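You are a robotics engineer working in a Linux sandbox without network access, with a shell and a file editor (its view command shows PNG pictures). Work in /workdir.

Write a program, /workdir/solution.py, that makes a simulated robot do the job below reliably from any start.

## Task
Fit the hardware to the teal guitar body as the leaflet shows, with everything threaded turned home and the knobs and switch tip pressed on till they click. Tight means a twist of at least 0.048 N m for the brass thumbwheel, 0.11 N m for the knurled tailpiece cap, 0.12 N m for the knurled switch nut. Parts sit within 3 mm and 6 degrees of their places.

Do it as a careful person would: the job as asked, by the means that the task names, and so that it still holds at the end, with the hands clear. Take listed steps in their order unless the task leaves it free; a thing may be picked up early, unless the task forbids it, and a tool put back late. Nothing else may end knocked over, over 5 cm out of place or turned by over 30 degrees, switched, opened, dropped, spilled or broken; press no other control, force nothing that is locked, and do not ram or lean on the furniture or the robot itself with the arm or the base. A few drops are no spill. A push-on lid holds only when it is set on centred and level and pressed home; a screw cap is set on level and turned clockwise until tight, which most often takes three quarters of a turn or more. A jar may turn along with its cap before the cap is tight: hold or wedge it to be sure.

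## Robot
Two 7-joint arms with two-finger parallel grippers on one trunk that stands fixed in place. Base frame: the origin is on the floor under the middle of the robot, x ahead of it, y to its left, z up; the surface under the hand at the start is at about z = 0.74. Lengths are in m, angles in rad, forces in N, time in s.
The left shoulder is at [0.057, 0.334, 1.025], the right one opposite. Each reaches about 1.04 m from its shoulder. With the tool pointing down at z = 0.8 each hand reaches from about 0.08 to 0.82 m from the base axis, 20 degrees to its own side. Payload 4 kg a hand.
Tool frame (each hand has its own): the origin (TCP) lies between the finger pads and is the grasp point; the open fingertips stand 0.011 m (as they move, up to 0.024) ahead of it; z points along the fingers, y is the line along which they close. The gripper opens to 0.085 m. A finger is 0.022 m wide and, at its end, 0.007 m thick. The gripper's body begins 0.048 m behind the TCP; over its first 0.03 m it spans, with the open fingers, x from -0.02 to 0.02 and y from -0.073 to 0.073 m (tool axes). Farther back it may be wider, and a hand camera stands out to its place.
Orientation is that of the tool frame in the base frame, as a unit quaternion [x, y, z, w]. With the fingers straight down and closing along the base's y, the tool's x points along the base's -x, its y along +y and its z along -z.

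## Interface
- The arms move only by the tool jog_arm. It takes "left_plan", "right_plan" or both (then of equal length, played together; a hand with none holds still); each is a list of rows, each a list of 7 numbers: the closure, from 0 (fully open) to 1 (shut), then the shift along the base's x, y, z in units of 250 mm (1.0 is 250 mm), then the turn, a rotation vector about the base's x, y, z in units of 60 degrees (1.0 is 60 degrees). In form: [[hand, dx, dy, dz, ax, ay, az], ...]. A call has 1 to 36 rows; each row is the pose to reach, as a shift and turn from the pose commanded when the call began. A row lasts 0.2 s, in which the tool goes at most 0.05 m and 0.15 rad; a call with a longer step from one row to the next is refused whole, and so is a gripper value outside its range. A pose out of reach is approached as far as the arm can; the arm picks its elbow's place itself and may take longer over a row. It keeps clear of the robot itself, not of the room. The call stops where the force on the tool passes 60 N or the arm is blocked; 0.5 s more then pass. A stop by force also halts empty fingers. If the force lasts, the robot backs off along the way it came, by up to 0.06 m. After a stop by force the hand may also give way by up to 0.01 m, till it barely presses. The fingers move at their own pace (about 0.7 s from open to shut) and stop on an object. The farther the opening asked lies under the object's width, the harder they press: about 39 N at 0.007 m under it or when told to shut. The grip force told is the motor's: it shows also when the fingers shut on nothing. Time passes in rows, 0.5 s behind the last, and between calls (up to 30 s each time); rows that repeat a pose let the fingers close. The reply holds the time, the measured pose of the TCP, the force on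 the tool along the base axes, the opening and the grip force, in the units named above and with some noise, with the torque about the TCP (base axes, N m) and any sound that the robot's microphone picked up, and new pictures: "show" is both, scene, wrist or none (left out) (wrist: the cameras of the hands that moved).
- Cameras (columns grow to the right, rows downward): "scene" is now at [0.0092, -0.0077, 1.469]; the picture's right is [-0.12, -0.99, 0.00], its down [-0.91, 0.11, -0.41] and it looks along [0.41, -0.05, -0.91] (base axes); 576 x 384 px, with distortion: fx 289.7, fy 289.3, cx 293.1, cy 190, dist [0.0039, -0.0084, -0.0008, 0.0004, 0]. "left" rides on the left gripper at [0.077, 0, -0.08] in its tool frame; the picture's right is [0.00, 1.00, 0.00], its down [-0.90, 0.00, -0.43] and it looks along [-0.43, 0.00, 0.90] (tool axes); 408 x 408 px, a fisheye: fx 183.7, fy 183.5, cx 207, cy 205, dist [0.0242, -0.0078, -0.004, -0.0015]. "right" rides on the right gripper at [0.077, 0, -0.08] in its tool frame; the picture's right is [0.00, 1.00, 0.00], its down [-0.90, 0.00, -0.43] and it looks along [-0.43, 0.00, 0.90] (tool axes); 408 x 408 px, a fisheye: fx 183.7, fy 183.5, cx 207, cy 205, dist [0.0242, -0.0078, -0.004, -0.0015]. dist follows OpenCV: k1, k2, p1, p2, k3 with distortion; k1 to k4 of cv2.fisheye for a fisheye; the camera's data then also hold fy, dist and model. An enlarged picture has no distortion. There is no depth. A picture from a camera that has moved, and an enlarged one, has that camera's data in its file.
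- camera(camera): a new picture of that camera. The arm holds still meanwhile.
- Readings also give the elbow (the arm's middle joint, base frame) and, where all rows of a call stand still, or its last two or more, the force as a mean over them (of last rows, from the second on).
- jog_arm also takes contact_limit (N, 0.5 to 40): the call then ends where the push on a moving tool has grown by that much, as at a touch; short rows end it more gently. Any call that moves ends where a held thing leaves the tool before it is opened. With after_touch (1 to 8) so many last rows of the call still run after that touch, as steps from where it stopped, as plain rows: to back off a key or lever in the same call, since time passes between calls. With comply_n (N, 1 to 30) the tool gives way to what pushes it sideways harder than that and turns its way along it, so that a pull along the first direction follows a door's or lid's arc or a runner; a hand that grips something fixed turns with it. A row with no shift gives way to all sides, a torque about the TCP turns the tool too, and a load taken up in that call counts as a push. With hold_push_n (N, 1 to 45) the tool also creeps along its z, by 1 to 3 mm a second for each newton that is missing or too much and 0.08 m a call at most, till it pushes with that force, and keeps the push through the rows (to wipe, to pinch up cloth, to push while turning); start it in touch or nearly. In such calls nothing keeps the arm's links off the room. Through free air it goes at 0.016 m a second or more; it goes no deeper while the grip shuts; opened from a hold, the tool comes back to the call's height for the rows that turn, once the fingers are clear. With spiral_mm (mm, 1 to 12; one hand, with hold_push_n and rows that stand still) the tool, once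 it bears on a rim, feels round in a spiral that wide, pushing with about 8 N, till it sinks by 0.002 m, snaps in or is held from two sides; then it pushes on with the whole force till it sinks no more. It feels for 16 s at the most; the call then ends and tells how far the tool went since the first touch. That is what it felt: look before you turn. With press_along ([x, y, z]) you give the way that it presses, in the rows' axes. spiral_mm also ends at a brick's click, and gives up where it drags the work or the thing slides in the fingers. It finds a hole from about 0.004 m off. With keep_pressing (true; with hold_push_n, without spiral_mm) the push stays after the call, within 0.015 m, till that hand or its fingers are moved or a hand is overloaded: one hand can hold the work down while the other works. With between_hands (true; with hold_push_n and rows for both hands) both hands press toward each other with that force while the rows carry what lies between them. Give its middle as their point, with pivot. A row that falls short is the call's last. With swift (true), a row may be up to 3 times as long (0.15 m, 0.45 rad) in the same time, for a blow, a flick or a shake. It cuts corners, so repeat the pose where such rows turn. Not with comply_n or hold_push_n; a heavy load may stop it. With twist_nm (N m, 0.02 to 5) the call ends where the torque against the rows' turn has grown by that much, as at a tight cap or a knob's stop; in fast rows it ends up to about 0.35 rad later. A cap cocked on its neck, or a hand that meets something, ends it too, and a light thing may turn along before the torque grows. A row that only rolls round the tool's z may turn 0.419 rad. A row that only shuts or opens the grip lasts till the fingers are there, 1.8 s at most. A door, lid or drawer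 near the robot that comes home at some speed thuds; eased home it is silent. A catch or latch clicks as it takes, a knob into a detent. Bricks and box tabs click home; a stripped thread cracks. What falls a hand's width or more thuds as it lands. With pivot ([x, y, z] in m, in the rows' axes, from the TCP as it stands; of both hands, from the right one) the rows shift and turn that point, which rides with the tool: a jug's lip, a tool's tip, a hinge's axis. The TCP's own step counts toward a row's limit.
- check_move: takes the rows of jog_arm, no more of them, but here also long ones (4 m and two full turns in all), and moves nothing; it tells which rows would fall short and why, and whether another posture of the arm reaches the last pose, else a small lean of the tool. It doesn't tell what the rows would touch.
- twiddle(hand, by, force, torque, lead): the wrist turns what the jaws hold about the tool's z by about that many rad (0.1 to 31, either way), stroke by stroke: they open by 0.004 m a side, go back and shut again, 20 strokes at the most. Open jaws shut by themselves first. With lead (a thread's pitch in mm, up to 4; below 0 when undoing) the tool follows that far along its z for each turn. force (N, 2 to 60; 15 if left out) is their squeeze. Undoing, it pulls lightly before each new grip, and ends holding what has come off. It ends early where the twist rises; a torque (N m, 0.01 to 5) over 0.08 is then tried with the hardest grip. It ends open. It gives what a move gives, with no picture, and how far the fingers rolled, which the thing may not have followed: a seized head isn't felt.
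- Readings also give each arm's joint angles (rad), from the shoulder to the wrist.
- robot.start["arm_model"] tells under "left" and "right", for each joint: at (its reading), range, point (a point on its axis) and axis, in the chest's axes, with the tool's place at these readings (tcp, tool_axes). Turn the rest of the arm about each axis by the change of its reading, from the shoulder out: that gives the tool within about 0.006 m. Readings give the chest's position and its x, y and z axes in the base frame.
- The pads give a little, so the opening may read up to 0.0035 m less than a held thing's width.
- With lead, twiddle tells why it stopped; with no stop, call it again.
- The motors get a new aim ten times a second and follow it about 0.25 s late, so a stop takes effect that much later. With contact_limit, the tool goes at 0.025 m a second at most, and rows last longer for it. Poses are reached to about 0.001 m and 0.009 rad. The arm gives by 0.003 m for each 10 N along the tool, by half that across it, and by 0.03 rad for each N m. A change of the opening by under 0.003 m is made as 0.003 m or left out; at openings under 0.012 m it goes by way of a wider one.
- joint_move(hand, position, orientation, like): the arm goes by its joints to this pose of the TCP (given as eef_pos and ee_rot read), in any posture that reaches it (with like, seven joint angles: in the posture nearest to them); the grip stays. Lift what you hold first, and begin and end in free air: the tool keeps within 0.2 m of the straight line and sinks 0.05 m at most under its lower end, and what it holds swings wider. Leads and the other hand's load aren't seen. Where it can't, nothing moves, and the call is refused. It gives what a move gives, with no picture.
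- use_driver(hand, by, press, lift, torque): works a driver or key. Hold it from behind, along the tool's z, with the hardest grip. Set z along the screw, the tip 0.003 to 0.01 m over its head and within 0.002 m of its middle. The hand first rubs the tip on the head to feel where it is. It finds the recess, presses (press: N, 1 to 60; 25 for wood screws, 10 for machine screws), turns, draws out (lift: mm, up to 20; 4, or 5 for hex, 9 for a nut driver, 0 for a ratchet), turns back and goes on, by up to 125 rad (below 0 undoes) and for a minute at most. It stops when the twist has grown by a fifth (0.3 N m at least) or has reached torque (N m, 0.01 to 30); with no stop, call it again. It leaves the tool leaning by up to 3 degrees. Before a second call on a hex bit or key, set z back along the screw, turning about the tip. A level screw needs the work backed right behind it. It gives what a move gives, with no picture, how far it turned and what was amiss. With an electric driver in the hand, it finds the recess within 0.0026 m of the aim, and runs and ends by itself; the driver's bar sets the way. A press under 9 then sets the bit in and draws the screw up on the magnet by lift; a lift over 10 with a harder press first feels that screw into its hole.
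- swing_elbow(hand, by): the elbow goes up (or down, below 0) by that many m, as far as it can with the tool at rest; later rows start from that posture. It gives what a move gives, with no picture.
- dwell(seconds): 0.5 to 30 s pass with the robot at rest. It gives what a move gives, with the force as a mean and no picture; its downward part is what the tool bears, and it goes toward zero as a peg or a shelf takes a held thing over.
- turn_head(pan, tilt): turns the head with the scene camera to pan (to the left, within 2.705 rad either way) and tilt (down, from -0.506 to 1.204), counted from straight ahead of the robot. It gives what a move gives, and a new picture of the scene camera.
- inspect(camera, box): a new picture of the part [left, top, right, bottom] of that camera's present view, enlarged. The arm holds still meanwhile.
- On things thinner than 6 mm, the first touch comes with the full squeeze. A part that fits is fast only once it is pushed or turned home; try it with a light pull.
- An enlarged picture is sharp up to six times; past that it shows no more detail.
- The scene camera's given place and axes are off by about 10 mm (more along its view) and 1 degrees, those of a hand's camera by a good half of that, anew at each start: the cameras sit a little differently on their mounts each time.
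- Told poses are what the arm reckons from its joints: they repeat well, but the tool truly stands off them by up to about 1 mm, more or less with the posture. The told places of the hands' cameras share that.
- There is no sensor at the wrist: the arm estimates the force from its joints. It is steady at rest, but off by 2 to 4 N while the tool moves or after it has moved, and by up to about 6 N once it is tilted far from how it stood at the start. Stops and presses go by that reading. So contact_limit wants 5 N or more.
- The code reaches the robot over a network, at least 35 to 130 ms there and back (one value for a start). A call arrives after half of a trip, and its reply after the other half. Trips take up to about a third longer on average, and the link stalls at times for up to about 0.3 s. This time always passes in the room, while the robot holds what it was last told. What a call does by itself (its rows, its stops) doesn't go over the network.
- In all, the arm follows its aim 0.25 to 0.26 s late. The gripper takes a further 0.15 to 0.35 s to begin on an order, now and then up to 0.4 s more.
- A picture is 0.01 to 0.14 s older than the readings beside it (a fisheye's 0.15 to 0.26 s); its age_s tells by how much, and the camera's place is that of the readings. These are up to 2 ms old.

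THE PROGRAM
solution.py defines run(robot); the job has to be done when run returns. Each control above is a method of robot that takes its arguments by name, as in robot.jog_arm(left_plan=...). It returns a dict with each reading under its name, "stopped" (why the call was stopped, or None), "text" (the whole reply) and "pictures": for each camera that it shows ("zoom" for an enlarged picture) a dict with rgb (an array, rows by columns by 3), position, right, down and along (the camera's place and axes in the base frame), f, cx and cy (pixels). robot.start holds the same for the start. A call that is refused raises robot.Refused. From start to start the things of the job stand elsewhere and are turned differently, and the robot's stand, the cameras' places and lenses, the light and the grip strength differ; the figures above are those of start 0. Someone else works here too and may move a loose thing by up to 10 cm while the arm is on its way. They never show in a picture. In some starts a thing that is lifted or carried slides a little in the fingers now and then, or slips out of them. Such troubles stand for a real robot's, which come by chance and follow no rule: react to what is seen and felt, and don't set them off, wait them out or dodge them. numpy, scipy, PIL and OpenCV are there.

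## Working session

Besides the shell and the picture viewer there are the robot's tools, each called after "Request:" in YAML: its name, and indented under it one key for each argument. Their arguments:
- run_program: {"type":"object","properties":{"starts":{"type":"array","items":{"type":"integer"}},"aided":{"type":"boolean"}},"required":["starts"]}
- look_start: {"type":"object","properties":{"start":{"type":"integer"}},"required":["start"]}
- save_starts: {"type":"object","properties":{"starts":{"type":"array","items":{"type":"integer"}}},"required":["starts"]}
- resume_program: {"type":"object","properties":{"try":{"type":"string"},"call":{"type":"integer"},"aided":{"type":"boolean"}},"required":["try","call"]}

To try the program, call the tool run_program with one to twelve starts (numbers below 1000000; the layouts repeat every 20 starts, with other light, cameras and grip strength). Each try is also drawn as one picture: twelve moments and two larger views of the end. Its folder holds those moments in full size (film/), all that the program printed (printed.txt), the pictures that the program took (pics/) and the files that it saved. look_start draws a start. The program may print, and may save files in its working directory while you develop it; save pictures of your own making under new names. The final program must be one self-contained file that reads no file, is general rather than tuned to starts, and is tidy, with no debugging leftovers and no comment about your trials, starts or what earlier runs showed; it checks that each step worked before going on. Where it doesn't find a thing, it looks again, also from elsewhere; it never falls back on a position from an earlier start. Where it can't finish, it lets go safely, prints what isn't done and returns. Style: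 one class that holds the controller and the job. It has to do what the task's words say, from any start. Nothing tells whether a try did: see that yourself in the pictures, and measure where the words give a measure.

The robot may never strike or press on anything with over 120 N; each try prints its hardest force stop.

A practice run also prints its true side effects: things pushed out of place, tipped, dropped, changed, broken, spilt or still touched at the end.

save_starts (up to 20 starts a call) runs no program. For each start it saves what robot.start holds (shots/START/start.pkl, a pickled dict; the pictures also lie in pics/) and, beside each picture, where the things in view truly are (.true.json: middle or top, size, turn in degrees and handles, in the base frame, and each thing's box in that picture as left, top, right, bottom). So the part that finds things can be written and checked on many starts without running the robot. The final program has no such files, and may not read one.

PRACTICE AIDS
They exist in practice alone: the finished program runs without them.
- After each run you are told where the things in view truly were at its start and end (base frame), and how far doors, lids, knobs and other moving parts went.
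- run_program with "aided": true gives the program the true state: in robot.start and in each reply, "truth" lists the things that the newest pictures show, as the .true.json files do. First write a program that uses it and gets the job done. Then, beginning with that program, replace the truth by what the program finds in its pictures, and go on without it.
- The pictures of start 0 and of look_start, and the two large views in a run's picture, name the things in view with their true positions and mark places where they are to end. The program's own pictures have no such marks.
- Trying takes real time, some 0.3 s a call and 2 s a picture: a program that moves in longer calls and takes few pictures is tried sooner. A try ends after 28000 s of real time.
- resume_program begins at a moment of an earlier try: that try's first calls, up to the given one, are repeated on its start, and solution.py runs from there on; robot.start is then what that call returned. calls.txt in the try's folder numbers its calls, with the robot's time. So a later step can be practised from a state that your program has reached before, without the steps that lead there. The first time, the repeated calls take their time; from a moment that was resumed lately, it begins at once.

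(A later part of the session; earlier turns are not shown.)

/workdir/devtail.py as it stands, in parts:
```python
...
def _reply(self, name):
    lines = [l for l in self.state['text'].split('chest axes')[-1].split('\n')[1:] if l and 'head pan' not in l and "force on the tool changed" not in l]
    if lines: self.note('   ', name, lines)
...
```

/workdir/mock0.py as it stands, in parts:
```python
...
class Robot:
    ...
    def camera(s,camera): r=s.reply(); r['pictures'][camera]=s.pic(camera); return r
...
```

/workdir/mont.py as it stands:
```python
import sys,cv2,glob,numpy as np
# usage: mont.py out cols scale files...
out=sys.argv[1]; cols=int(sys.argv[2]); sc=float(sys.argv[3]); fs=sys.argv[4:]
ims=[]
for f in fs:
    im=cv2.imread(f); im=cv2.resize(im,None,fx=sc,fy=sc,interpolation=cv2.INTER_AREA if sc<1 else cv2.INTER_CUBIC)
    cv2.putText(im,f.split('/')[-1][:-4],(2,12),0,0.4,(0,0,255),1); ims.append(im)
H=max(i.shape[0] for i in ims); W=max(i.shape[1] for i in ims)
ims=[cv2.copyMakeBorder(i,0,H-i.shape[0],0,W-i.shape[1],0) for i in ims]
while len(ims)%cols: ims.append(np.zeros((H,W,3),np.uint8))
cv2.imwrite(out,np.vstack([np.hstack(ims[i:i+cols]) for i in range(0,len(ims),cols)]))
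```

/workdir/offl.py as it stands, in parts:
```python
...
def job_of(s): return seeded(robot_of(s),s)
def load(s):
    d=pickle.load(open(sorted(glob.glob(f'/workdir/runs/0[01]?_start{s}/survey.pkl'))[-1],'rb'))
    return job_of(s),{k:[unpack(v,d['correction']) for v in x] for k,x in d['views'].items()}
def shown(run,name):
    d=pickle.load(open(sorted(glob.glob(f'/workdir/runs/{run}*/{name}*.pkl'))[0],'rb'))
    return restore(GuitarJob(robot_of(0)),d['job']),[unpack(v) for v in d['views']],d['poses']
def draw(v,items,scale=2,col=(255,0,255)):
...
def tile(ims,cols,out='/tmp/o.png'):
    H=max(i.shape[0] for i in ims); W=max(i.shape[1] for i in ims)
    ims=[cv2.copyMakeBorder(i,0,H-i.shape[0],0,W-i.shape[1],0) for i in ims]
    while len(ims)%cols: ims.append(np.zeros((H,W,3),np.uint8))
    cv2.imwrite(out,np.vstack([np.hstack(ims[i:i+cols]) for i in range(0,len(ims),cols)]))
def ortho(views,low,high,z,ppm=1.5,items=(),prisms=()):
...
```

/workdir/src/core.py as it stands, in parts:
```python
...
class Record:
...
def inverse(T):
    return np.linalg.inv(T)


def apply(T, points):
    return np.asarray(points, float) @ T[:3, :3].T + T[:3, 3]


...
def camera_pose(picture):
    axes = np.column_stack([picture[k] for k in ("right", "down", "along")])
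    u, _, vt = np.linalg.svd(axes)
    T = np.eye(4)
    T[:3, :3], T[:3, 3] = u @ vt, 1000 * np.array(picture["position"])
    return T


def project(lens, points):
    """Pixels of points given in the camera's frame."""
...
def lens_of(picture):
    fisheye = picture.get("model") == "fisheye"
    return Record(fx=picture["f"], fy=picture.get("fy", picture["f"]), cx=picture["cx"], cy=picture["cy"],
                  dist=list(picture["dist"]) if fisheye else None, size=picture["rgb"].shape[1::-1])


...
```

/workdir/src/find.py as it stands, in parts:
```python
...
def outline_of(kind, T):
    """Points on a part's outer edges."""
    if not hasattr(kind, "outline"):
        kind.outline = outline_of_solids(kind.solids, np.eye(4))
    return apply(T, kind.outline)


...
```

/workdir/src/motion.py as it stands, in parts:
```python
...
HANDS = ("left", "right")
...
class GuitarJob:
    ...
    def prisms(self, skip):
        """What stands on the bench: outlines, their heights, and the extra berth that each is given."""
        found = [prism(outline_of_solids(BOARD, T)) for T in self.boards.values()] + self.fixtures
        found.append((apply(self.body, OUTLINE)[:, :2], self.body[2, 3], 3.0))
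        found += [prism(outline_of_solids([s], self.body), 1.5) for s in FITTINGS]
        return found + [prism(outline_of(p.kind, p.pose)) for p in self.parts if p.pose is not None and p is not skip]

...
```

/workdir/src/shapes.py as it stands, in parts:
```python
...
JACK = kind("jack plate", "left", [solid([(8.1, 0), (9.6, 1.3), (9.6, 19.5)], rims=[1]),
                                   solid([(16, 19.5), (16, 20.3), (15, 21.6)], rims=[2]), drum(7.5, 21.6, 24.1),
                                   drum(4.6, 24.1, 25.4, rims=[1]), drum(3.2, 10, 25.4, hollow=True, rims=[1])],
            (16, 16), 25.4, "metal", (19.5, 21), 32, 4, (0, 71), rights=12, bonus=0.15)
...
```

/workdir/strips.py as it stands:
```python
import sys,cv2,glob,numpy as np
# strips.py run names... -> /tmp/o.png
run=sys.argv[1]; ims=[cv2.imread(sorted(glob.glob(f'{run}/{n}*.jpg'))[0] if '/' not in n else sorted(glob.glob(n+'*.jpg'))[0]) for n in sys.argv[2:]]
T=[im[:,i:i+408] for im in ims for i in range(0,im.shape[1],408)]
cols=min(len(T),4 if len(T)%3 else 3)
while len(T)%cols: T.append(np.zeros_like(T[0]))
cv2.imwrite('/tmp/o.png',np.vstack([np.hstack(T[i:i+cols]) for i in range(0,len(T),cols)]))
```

View /workdir/runs/017_start0/film.png

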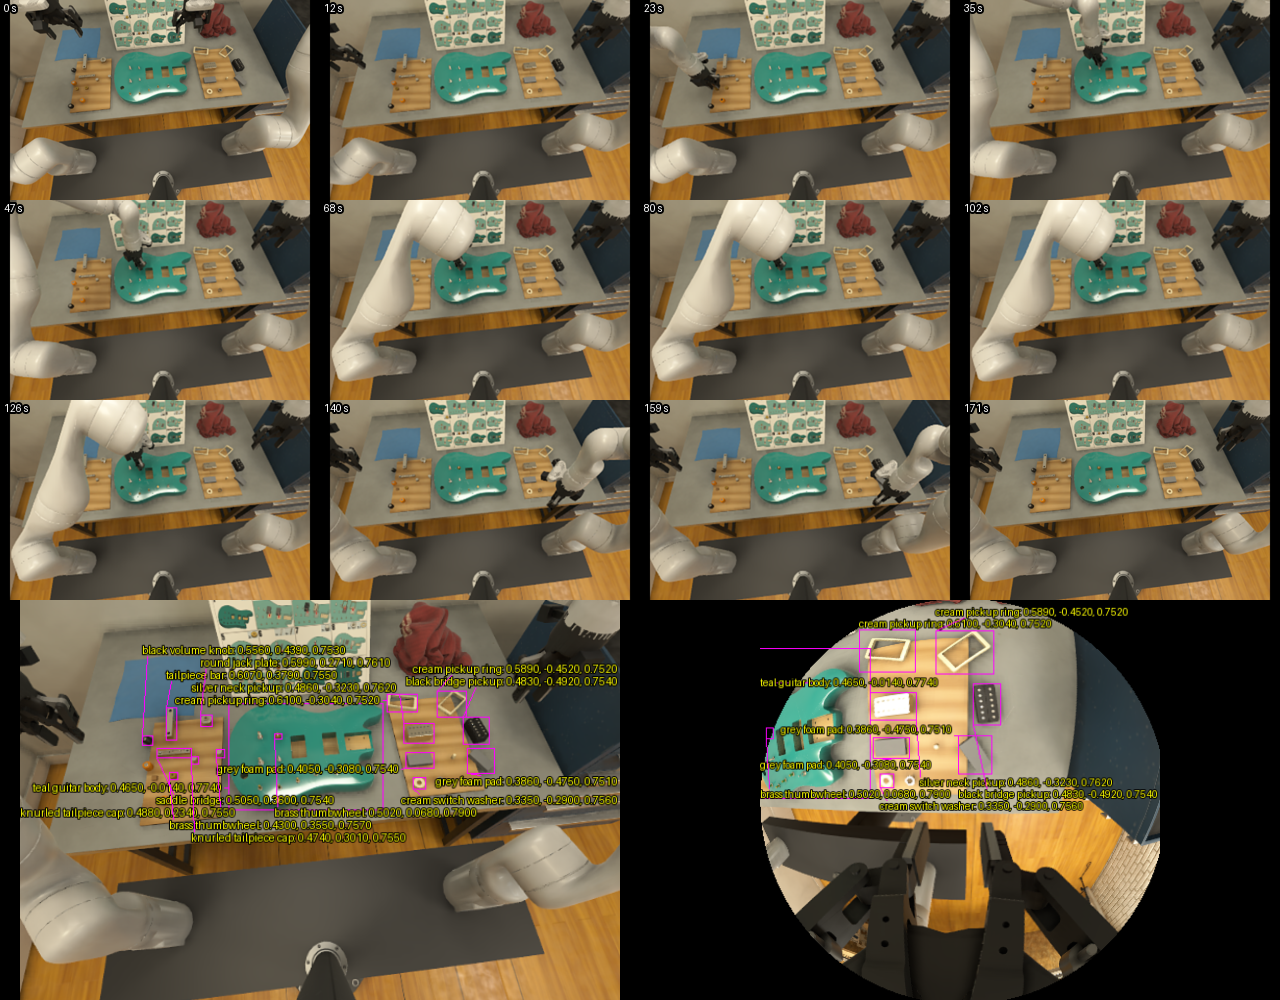

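```bash
cd /workdir; ls runs/017_start2/film; python3 mont.py /tmp/o.png 2 1.2 runs/017_start2/film/0[1-4]*.png
```

```text
00_0s.png
01_17s.png
02_40s.png
03_62s.png
04_81s.png
05_96s.png
06_108s.png
07_135s.png
08_161s.png
09_188s.png
10_242s.png
11_283s.png
```

View /tmp/o.png

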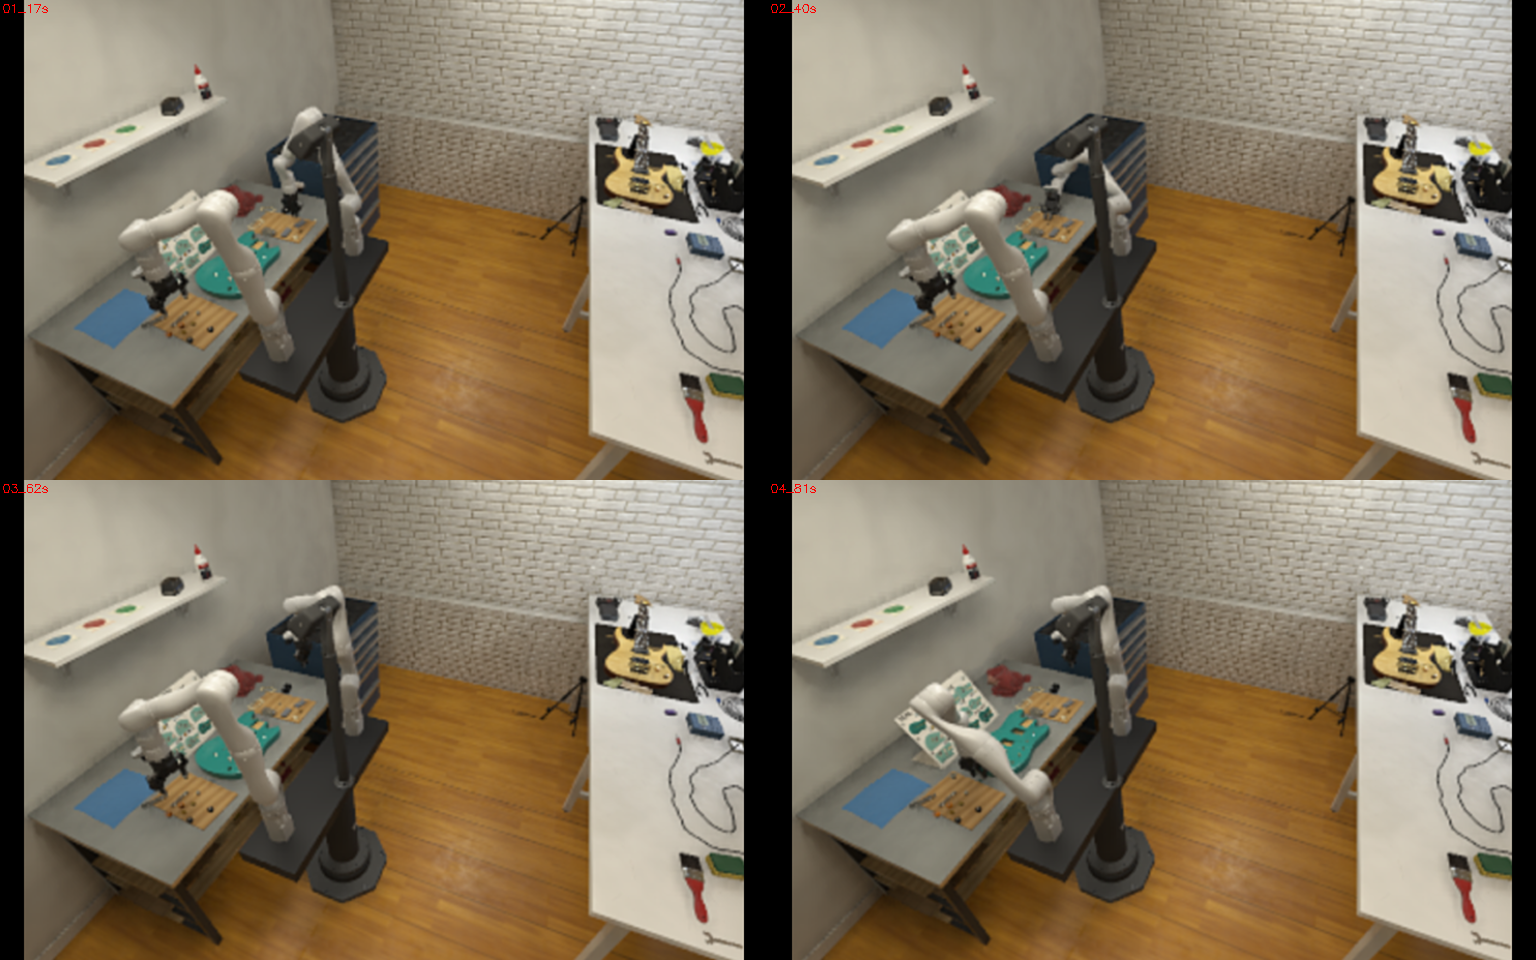

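```bash
cd /workdir; cat > /tmp/t3.py <<'EOF'
exec(open('/workdir/offl.py').read())
ims=[]
for s in (0,2,7,13,16,11):
    j=job_of(s); vs=[]
    for h in HANDS:
        p=j.robot.start['pictures'][h]
        vs.append(Record(rgb=p['rgb'],camera=camera_pose(p)@inverse(j.correction[h]),lens=lens_of(p)))
    c=j.boards['right'][:2,3]; lo,hi=c+(-300,-500),c+(600,100)
    im=ortho(vs[1:],lo,hi,j.table,0.65,prisms=j.prisms(None))
    for y in (-200,-300,-400): cv2.line(im,(int((100-y)*.65),0),(int((100-y)*.65),30),(0,0,255),1)
    ims.append(im); print(s,c,vs[1].camera[:3,3],j.boards['left'][:2,3],j.body[:2,3])
tile(ims,3)
EOF
python3 /tmp/t3.py
```

```text
0 [ 459.19 -359.59] [ 442.01 -169.55 1074.17] [459.63 330.9 ] [464.4  -14.24]
2 [ 512.6  -359.52] [ 435.46 -168.28 1131.17] [503.94 331.77] [514.39 -14.65]
7 [ 560.63 -359.3 ] [ 442.44 -161.08 1092.27] [561.07 329.84] [565.72 -13.71]
13 [ 560.65 -260.21] [ 454.26 -117.16 1103.16] [559.35 430.1 ] [570.57  77.48]
16 [ 560.98 -209.89] [ 297.79  -40.39 1119.25] [560.58 479.36] [565.95 136.18]
11 [ 609.56 -260.37] [ 467.49  -90.71 1072.85] [609.42 429.92] [597.42  83.13]
```

View /tmp/o.png

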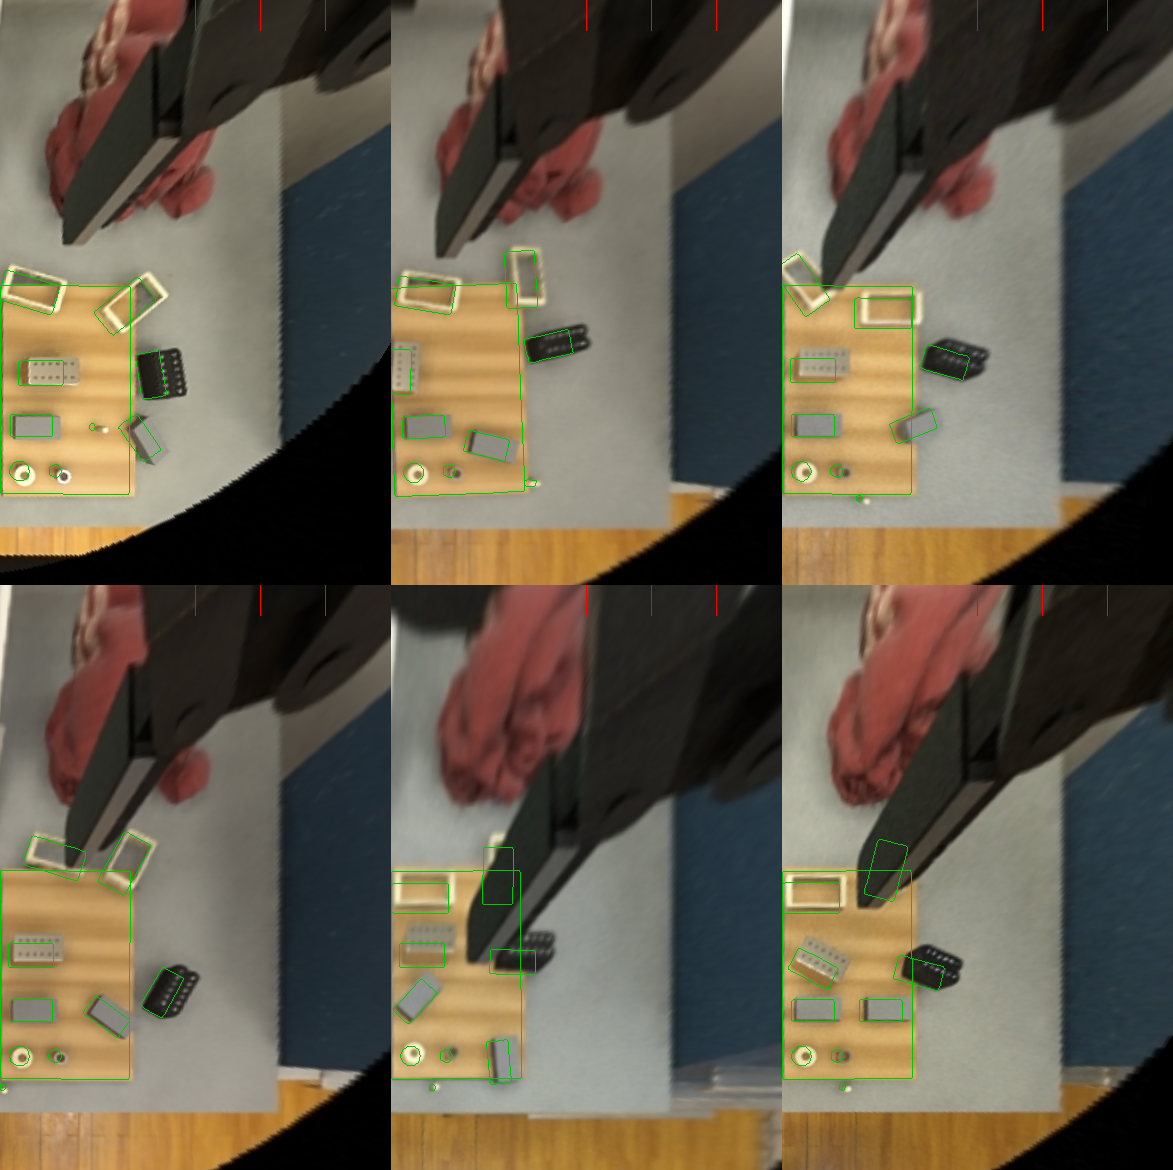

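```bash
cd /workdir; sed -i "s/if l and 'head pan' not in l/if l and 'so far' not in l and 'head pan' not in l/" devtail.py; lg(){ grep -v -e "->" -e "so far" runs/$1/log.txt | cut -c1-${2:-200}; }; lg 017_start2 | sed -n 20,80p; echo; lg 017_start7; echo;  lg 017_start8
```

```text
[131s 166r #77] examined tailpiece cap [444.   278.68 753.97] [ 3.1   3.03 -0.14] tilt 0.00 fit 0.78 colour 0.00
[131s 166r #77] ===== 8
[138s 174r #83] examined tailpiece [636.6  409.03 753.49] [-0.22  0.26 -0.94] tilt 0.00 fit 0.91 colour 0.00
[142s 179r #86] hover [ 0.01 -0.01  0.02] fit 0.87 0.79 yaw, tip 1.05 [-0.  0. -0.] cost 0.37 (27.7, 17.7) True depth 11.70
[145s 183r #88] gripped 18.00 38.60 short -0.03 [-0.26  0.1   0.13 -0.01  0.26 -0.15]
[153s 195r #95] target [-0.04 -0.18  0.3 ] 0.06 fit 0.74
[155s 199r #98] in hand [-0.09  0.13  0.14] [ 0.   -0.4   0.23] 0.80 | slid [-0.24  0.12  0.38] [ 0.04 -0.59  0.25] 0.79 w 18.00
[155s 199r #98] target [ 0.02 -0.05 -0.21] 0.00 fit 0.71
[157s 201r #99] over entry [  0.48   0.3  -24.78   0.12  -0.08   0.05] yaw 0.01
[161s 205r #100] lowered 0 foot 2.98 wanted 3 [0.3 0.3] [-0.6, -2.2, 4.2] 18.00
[166s 211r #105] checked [ 0.68  0.36 -0.24] 0.27 fit 0.83 colour 0.00
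[166s 211r #105] ===== 10
[173s 219r #111] examined tailpiece cap [444.   278.4  754.22] [-0.   -0.28  0.25] tilt 0.00 fit 0.80 colour 0.00
[177s 224r #114] hover [0.05 0.14 0.05] fit 0.81 0.87 yaw, tip -0.53 [-0. -0. -0.] cost 0.41 (25.7, 15.7) True depth 11.80
[180s 227r #116] gripped 16.00 39.30 short 0.00 [-0.03 -0.18  0.    0.11 -0.03  0.04]
[186s 236r #123] target [-0.16 -0.06  0.22] -0.07 fit 0.88
[189s 240r #126] in hand [ 0.12  0.11 -0.25] [0.09 0.29 0.  ] 0.94 | slid [ 0.17  0.08 -0.32] [0.69 0.23 0.  ] 0.94 w 16.00
[189s 240r #126] target [0.35 0.04 0.12] -0.38 fit 0.86
[190s 242r #127] over entry [-0.76  0.19 -4.81  0.11  0.06  0.05] yaw -0.79
[192s 244r #128] lowered 0 foot 22.52 wanted 22.70 [-0.05 -0.01] [-0.2, -0.5, 1.5] 16.00
[208s 267r #134] strokes None [-0.18 -0.33  0.16] 0.73 [-0.1, -1.1, 0.2]
[219s 282r #135] strokes None [ 0.42 -1.13  0.06] 0.80 [-0.1, 0.2, -0.9]
[231s 299r #136] strokes None [ 0.42 -0.63  0.16] 0.69 [-0.2, -0.6, 1.8]
[242s 318r #137] strokes None [ 0.22 -0.43  0.56] 0.69 [0.1, -0.9, -1.1]
[253s 335r #138] strokes None [ 0.12 -1.03  0.06] 0.69 [0.3, -1.4, 0.4]
[280s 382r #144] checked [ 0.18 -0.07  0.34] 0.13 fit 0.89 colour 0.00

[12s 13r #4] ===== 12
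[19s 24r #10] examined jack plate [751.8  236.73 751.51] [ 1.16 -5.52 -0.99] tilt 71.00 fit 0.76 colour 0.00
[19s 25r #10] SETBACK there was no room for the fingers at the jack plate 
[31s 40r #18] examined jack plate [751.67 236.66 752.1 ] [-0.13 -0.07  0.59] tilt 71.01 fit 0.77 colour 0.00
[31s 41r #18] SETBACK there was no room for the fingers at the jack plate 
[44s 57r #26] examined jack plate [751.63 236.5  751.31] [-0.03 -0.16 -0.79] tilt 71.00 fit 0.76 colour 0.00
[44s 58r #26] SETBACK there was no room for the fingers at the jack plate 
[49s 63r #28] ===== cap
[57s 76r #34] examined tailpiece cap [603.31 213.14 746.82] [-0.1  -0.31 -0.12] tilt 90.00 fit 0.80 colour 0.00
[68s 90r #37] nudged [0.9, 6.7, -1.7] 18
[81s 110r #49] body refound [563.17 -26.65 782.78   0.    -0.    -0.01] 0.80
[81s 110r #49] SETBACK there was no room for the fingers at the tailpiece cap 
[93s 124r #57] examined tailpiece cap [603.14 213.09 746.62] [-0.17 -0.05 -0.2 ] tilt 90.00 fit 0.85 colour 0.00
[97s 129r #60] hover [ 0.03 -0.12 -0.07] fit 0.85 0.86 yaw, tip -1.48 [-0.   -0.21 -0.  ] cost 20.38 (25.7, 15.7) False depth 14.27
[100s 132r #62] gripped 16.00 33.90 short 0.13 [ 0.32 -0.09 -0.16  0.02 -0.05  0.13]
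[101s 134r #63] setting down tailpiece cap lean 68.18 tilt 33.77 fall 1.44 yaw, tip -1.83 [ 0.   -1.19 -0.  ] [585.93 287.91 767.16] cost 1.72
[107s 147r #65] touched down 1.88 [-0.702, 1.6, -1.012, 0.915, 0.059, 1.499, 2.035] 16.00
[119s 170r #73] examined tailpiece cap [583.59 276.62 754.27] [2.16 6.79 0.34] tilt 0.00 fit 0.81 colour 0.00

[12s 12r #4] ===== 8
[20s 27r #10] examined tailpiece [740.43 416.84 748.54] [-0.17  0.35 -1.22] tilt 87.29 fit 0.87 colour 0.00
[30s 38r #14] hover [-0.09  0.1   0.26] fit 0.88 0.96 yaw, tip 1.68 [-0.05 -0.21 -0.  ] cost 15.08 (23.7, 13.7) False depth 17.85
[33s 43r #16] gripped 14.00 25.60 short -0.49 [ 0.3   0.31 -0.51 -0.02  0.09  0.12]
[34s 46r #17] setting down tailpiece lean 54.43 tilt 35.57 fall 0.00 yaw, tip 0.00 [-0.95 -0.    0.  ] [681.2  349.99 779.24] cost 14.11
[42s 59r #19] touched down 2.12 [2.367, -1.686, 1.593, 0.808, 0.679, 1.482, 0.061] 14.00
[51s 72r #27] examined tailpiece [679.49 319.83 757.27] [-1.77 -8.35  3.57] tilt 3.13 fit 0.57 colour 0.00
[56s 78r #30] hover [ 0.1   0.04 -0.02] fit 0.52 0.42 yaw, tip -0.18 [-0.05  0.    0.  ] cost 0.03 (27.7, 17.7) True depth 11.70
[59s 82r #32] gripped 14.00 25.80 short -0.32 [ 0.13  0.06 -0.08  0.2   0.05  0.06]
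[66s 95r #39] target [-0.22 -2.27  0.22] -0.18 fit 0.73
[69s 101r #42] in hand [-0.07  0.1   0.01] [-0.    1.3  -0.02] 0.22 | slid [1.35 0.06 2.09] [  0.05 -36.82   0.22] 0.40 w 14.00
[69s 101r #42] SETBACK the tailpiece wasn't made out in the fingers 
[73s 106r #44] setting down tailpiece lean 0.05 tilt 0.00 fall 0.00 yaw, tip -0.26 [ 0. -0. -0.] [680.77 327.79 774.45] cost 14.02
[78s 114r #46] touched down 4.89 [2.67, -1.292, 1.943, 1.148, 1.154, 1.367, -0.321] 14.00
[88s 129r #54] examined tailpiece [678.03 329.23 751.5 ] [-2.36  0.67 -2.2 ] tilt 0.00 fit 0.52 colour 0.00
[93s 135r #57] hover [-0.24  0.04 -0.2 ] fit 0.43 0.19 yaw, tip -0.26 [-0.  0. -0.] cost 0.61 (27.7, 17.7) True depth 11.70
[93s 135r #57] SETBACK the tailpiece has moved 
[98s 139r #60] ===== 15
[105s 149r #66] examined amber knob [468.63 381.23 754.97] [ 0.05 -0.38  0.19] tilt 0.00 fit 0.94 colour 0.00
[109s 154r #69] hover [-0.06 -0.07  0.62] fit 0.90 0.88 yaw, tip -0.26 [-0.  0. -0.] cost 0.02 (33.5, 23.5) True depth 13.60
[112s 158r #71] gripped 22.80 25.90 short -0.30 [ 0.21 -0.5   0.19  0.15  0.21 -0.07]
[120s 171r #78] target [-0.4  -0.23  0.26] 0.01 fit 0.94
[123s 176r #81] in hand [ 0.15  0.04 -0.3 ] [-0.09  0.2  -0.  ] 0.94 | slid [ 0.22  0.05 -0.38] [-0.34  0.19 -0.  ] 0.94 w 22.80
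[123s 176r #81] target [-0.05  0.1   0.2 ] 0.07 fit 0.96
[124s 178r #82] over entry [  0.53  -0.01 -15.01   0.07  -0.21  -0.14] yaw -0.81
[127s 183r #83] lowered 0 foot 3.81 wanted 4.30 [0.06 0.01] [-0.2, 1.3, 4.3] 22.80
[134s 190r #88] touched top -0.18
[136s 193r #89]     jog_arm ['heard: snap']
[136s 193r #89] pressed -1.58 [-3.5, 4.1, 20.1] 1 None
[140s 199r #93] checked [ 0.46 -0.29  0.11] 0.19 fit 0.92 colour 0.00
```

```bash
cd /workdir; ls runs/017_start8/*.jpg | head -12; python3 strips.py runs/017_start8 000 001 002 003 005 006; lg(){ grep -v -e "->" -e "so far" runs/$1/log.txt | cut -c1-${2:-200}; }; lg 017_start18 | head -22
```

```text
runs/017_start8/000_examine.jpg
runs/017_start8/001_hover.jpg
runs/017_start8/002_examine.jpg
runs/017_start8/003_hover.jpg
runs/017_start8/004_target.jpg
runs/017_start8/005_held.jpg
runs/017_start8/006_examine.jpg
runs/017_start8/007_hover.jpg
runs/017_start8/008_examine.jpg
runs/017_start8/009_hover.jpg
runs/017_start8/010_target.jpg
runs/017_start8/011_held.jpg
[13s 13r #4] ===== 8
[21s 27r #10] examined tailpiece [644.14 401.26 748.9 ] [-0.08 -0.82  0.42] tilt 75.30 fit 0.76 colour 0.00
[25s 34r #13] hover [ 0.07 -0.02  0.35] fit 0.75 0.82 yaw, tip -1.60 [ 0.26 -0.01 -0.  ] cost 16.22 (23.7, 13.7) False depth 6.85
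[28s 36r #15] gripped 14.40 37.10 short -0.12 [ 0.42  0.06 -0.1   0.23 -0.11 -0.17]
[29s 38r #16] setting down tailpiece lean 48.03 tilt 41.97 fall 0.24 yaw, tip 0.26 [ 0.84 -0.   -0.  ] [586.4  309.06 776.12] cost 11.37
[37s 51r #18] touched down 3.02 [0.761, 1.342, 0.944, 1.082, -0.185, 1.393, -0.393] 14.40
[47s 70r #26] examined tailpiece [583.86 319.41 753.63] [ 2.9  -9.14  0.58] tilt 0.00 fit 0.79 colour 0.00
[52s 76r #29] hover [-0.11 -0.04  0.13] fit 0.80 0.84 yaw, tip 0.26 [ 0. -0. -0.] cost 0.18 (27.7, 17.7) True depth 11.70
[56s 79r #31] gripped 17.90 36.60 short -0.63 [ 0.05 -0.    0.84  0.1   0.13  0.06]
[64s 93r #38] target [0.29 0.07 0.81] 0.07 fit 0.74
[68s 98r #41] in hand [-0.11  0.12  0.05] [-0.   -0.4   0.05] 0.81 | slid [-0.16  0.12  0.14] [-0.02 -0.49  0.05] 0.82 w 17.90
[68s 99r #41] target [-0.01  0.06  0.1 ] -0.04 fit 0.70
[70s 101r #42] over entry [ -0.    -0.49 -24.4    0.22  -0.07  -0.11] yaw 0.04
[73s 107r #43] lowered 0 foot 3.10 wanted 3 [0.05 0.48] [0.2, 0.0, 1.6] 17.90
[78s 113r #48] checked [ 0.26  0.19 -0.22] 0.13 fit 0.79 colour 0.00
[78s 113r #48] ===== 12
[88s 125r #54] examined jack plate [712.73 260.08 750.66] [-1.19  0.81 -1.4 ] tilt 0.00 fit 0.73 colour 0.00
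[92s 131r #57] hover [ 0.02 -0.02  0.15] fit 0.64 0.47 yaw, tip 1.57 [-0. -0. -0.] cost 0.59 (42, 32) True depth 8.40
[95s 134r #59] gripped 31.60 36.80 short -0.31 [ 0.   -0.04  0.01  0.    0.    0.16]
[105s 151r #66] target [-0.11 -0.66  0.11] -0.00 fit 0.98
[108s 157r #69] in hand [-0.79  0.05 -0.56] [ 0.02 -3.64  0.  ] 0.59 | slid [-1.   -0.   -1.27] [ 0.19 -0.03 -0.  ] 0.78 w 31.60
[108s 157r #69] target [-0.1   0.03 -0.07] -0.00 fit 0.97
```

View /tmp/o.png

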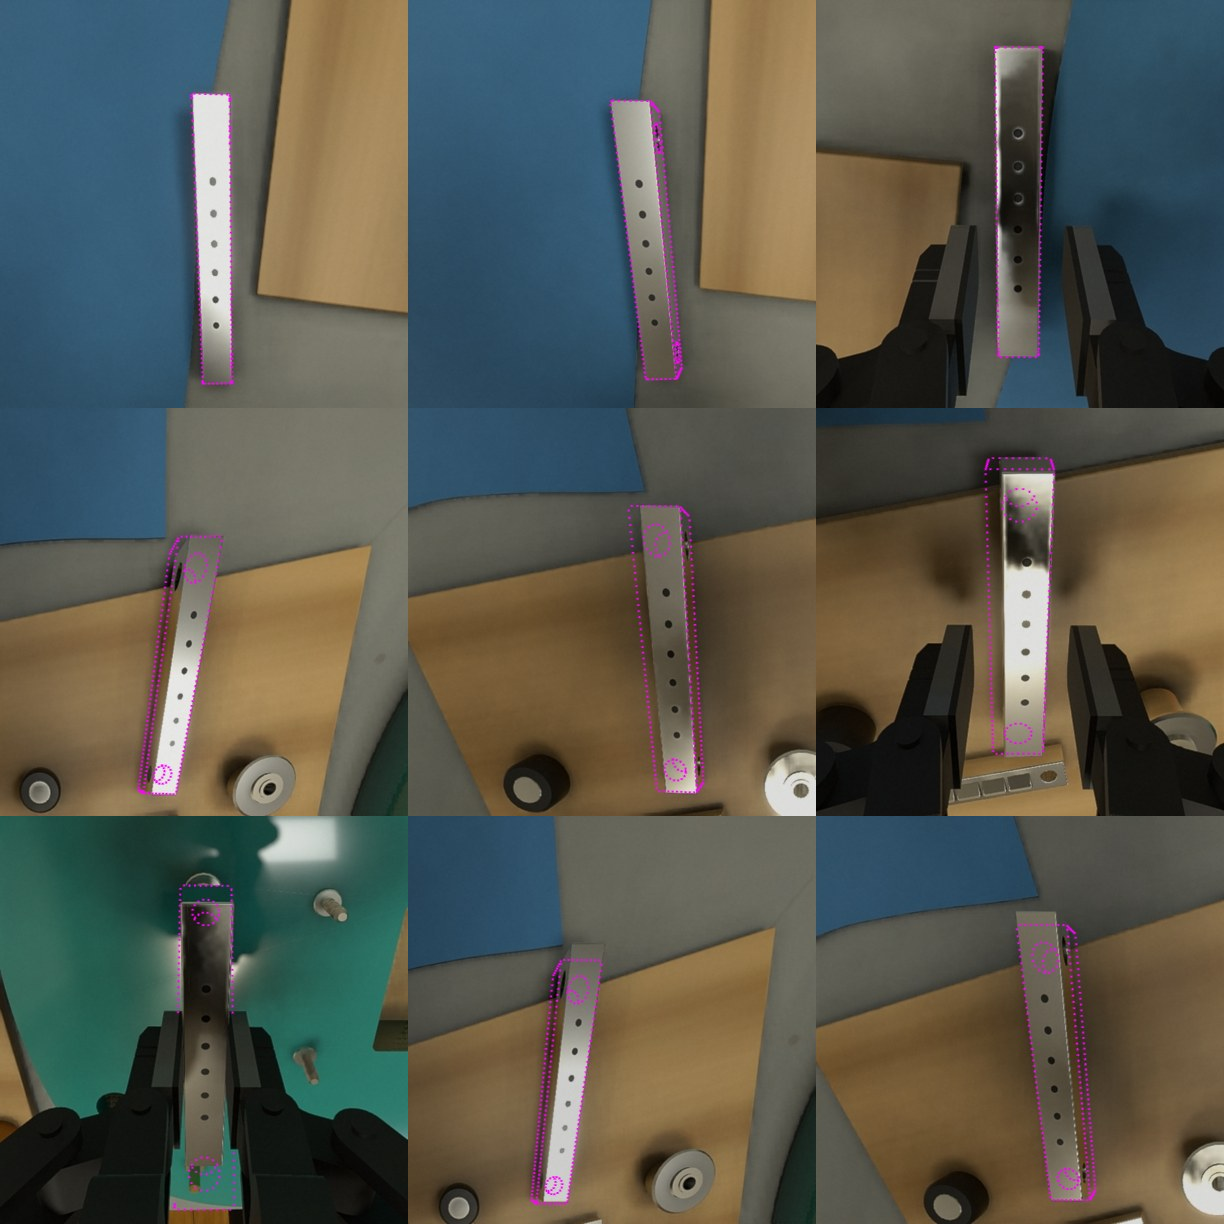

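```bash
cd /workdir; cat > /tmp/t4.py <<'EOF'
exec(open('/workdir/offl.py').read())
j,V=load(7); c=np.array((750,240.)); vs=V['left']; vs=[v for v in vs if v.stop==vs[0].stop]
ims=[ortho(vs,c-102,c+102,j.table+8,2,prisms=j.prisms(None))]
j2,views,P=shown('017_start7','000')
ims+=[draw(v,[(JACK.solids,P[0])],1) for v in views]
print(P[0]); print(V.keys())
for run,n in (('017_start18','006'),('017_start18','007'),('017_start18','009')):
    j2,views,P=shown(run,n); ims.append(draw(views[0],[(JACK.solids,P[0])],1))
tile(ims,3)
EOF
python3 /tmp/t4.py; ls runs/017_start18/*.jpg | tr '\n' ' '
```

```text
[[  0.06  -0.32   0.94 739.82]
 [  1.     0.02  -0.06 237.51]
 [  0.     0.95   0.33 747.38]
 [  0.     0.     0.     1.  ]]
dict_keys(['left', 'right', 'wide'])
runs/017_start18/000_examine.jpg runs/017_start18/001_hover.jpg runs/017_start18/002_examine.jpg runs/017_start18/003_hover.jpg runs/017_start18/004_target.jpg runs/017_start18/005_held.jpg runs/017_start18/006_target.jpg runs/017_start18/007_check.jpg runs/017_start18/008_examine.jpg runs/017_start18/009_hover.jpg runs/017_start18/010_target.jpg runs/017_start18/011_held.jpg runs/017_start18/012_target.jpg runs/017_start18/013_check.jpg runs/017_start18/014_examine.jpg runs/017_start18/015_hover.jpg runs/017_start18/016_target.jpg runs/017_start18/017_held.jpg runs/017_start18/018_target.jpg runs/017_start18/019_check.jpg 
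```

View /tmp/o.png

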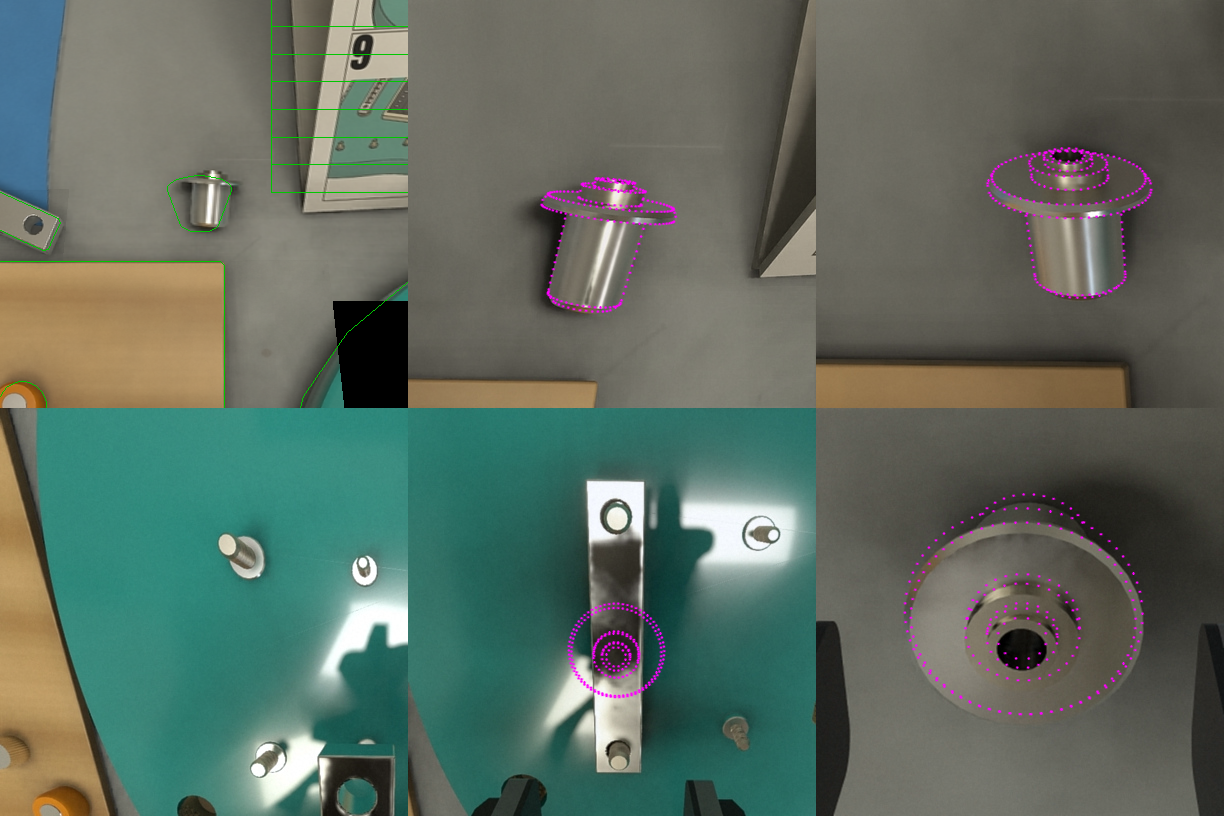

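```bash
cd /workdir; cat > /tmp/t4.py <<'EOF'
exec(open('/workdir/offl.py').read())
ims=[]
for run,n in (('017_start18','008'),('017_start18','011'),('017_start18','013'),('017_start12','000'),('017_start12','001'),('017_start12','003')):
    j2,views,P=shown(run,n)
    for v in views:
        u=project(v.lens,apply(inverse(v.camera),outline_of(JACK,P[0]))); c=(u.min(0)+u.max(0))/2; r=np.ptp(u,axis=0).max()*0.62
        sc=190/r; im=draw(v,[(JACK.solids,P[0])],sc); im=cv2.getRectSubPix(im,(380,380),tuple(c*sc)); ims.append(im)
tile(ims,4)
EOF
python3 /tmp/t4.py; grep -v -e "->" runs/017_start12/log.txt | head -11 | cut -c1-200
```

```text
[12s 14r #4] ===== 12
[20s 24r #10] examined jack plate [846.54 327.96 751.69] [-0.24  0.08  0.11] tilt 0.00 fit 0.73 colour 0.00
[24s 30r #13] hover [ 0.39 -0.13 -0.56] fit 0.74 0.90 yaw, tip -0.52 [-0.   -0.42  0.  ] cost 4.95 (42, 32) True depth 10.30
[27s 34r #15] gripped 31.30 33.70 short 0.07 [-0.2   0.03 -0.39 -0.15  0.07  0.09]
[35s 48r #22] target [-0.88 -1.28 -0.09] 0.00 fit 0.96
[38s 53r #25] in hand [ 0.36 -0.02 -0.2 ] [ 0.01 -0.35  0.  ] 0.95 | slid [ 0.37 -0.02 -0.22] [ 0.   -0.35  0.  ] 0.95 w 31.30
[38s 54r #25] target [ 0.01 -0.02 -0.3 ] -0.00 fit 0.73
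[40s 56r #26] over entry [  5.79   0.13 -13.24  -0.11  -0.19   0.07] yaw -1.34
[43s 60r #27] lowered 0 foot -12.64 wanted -11.90 [0.33 0.37] [-0.2, 1.2, 2.3] 31.30
[48s 68r #32] checked [ 0.36  0.97 -0.25] 0.36 fit 0.93 colour 0.00
[48s 68r #32] ===== 0
```

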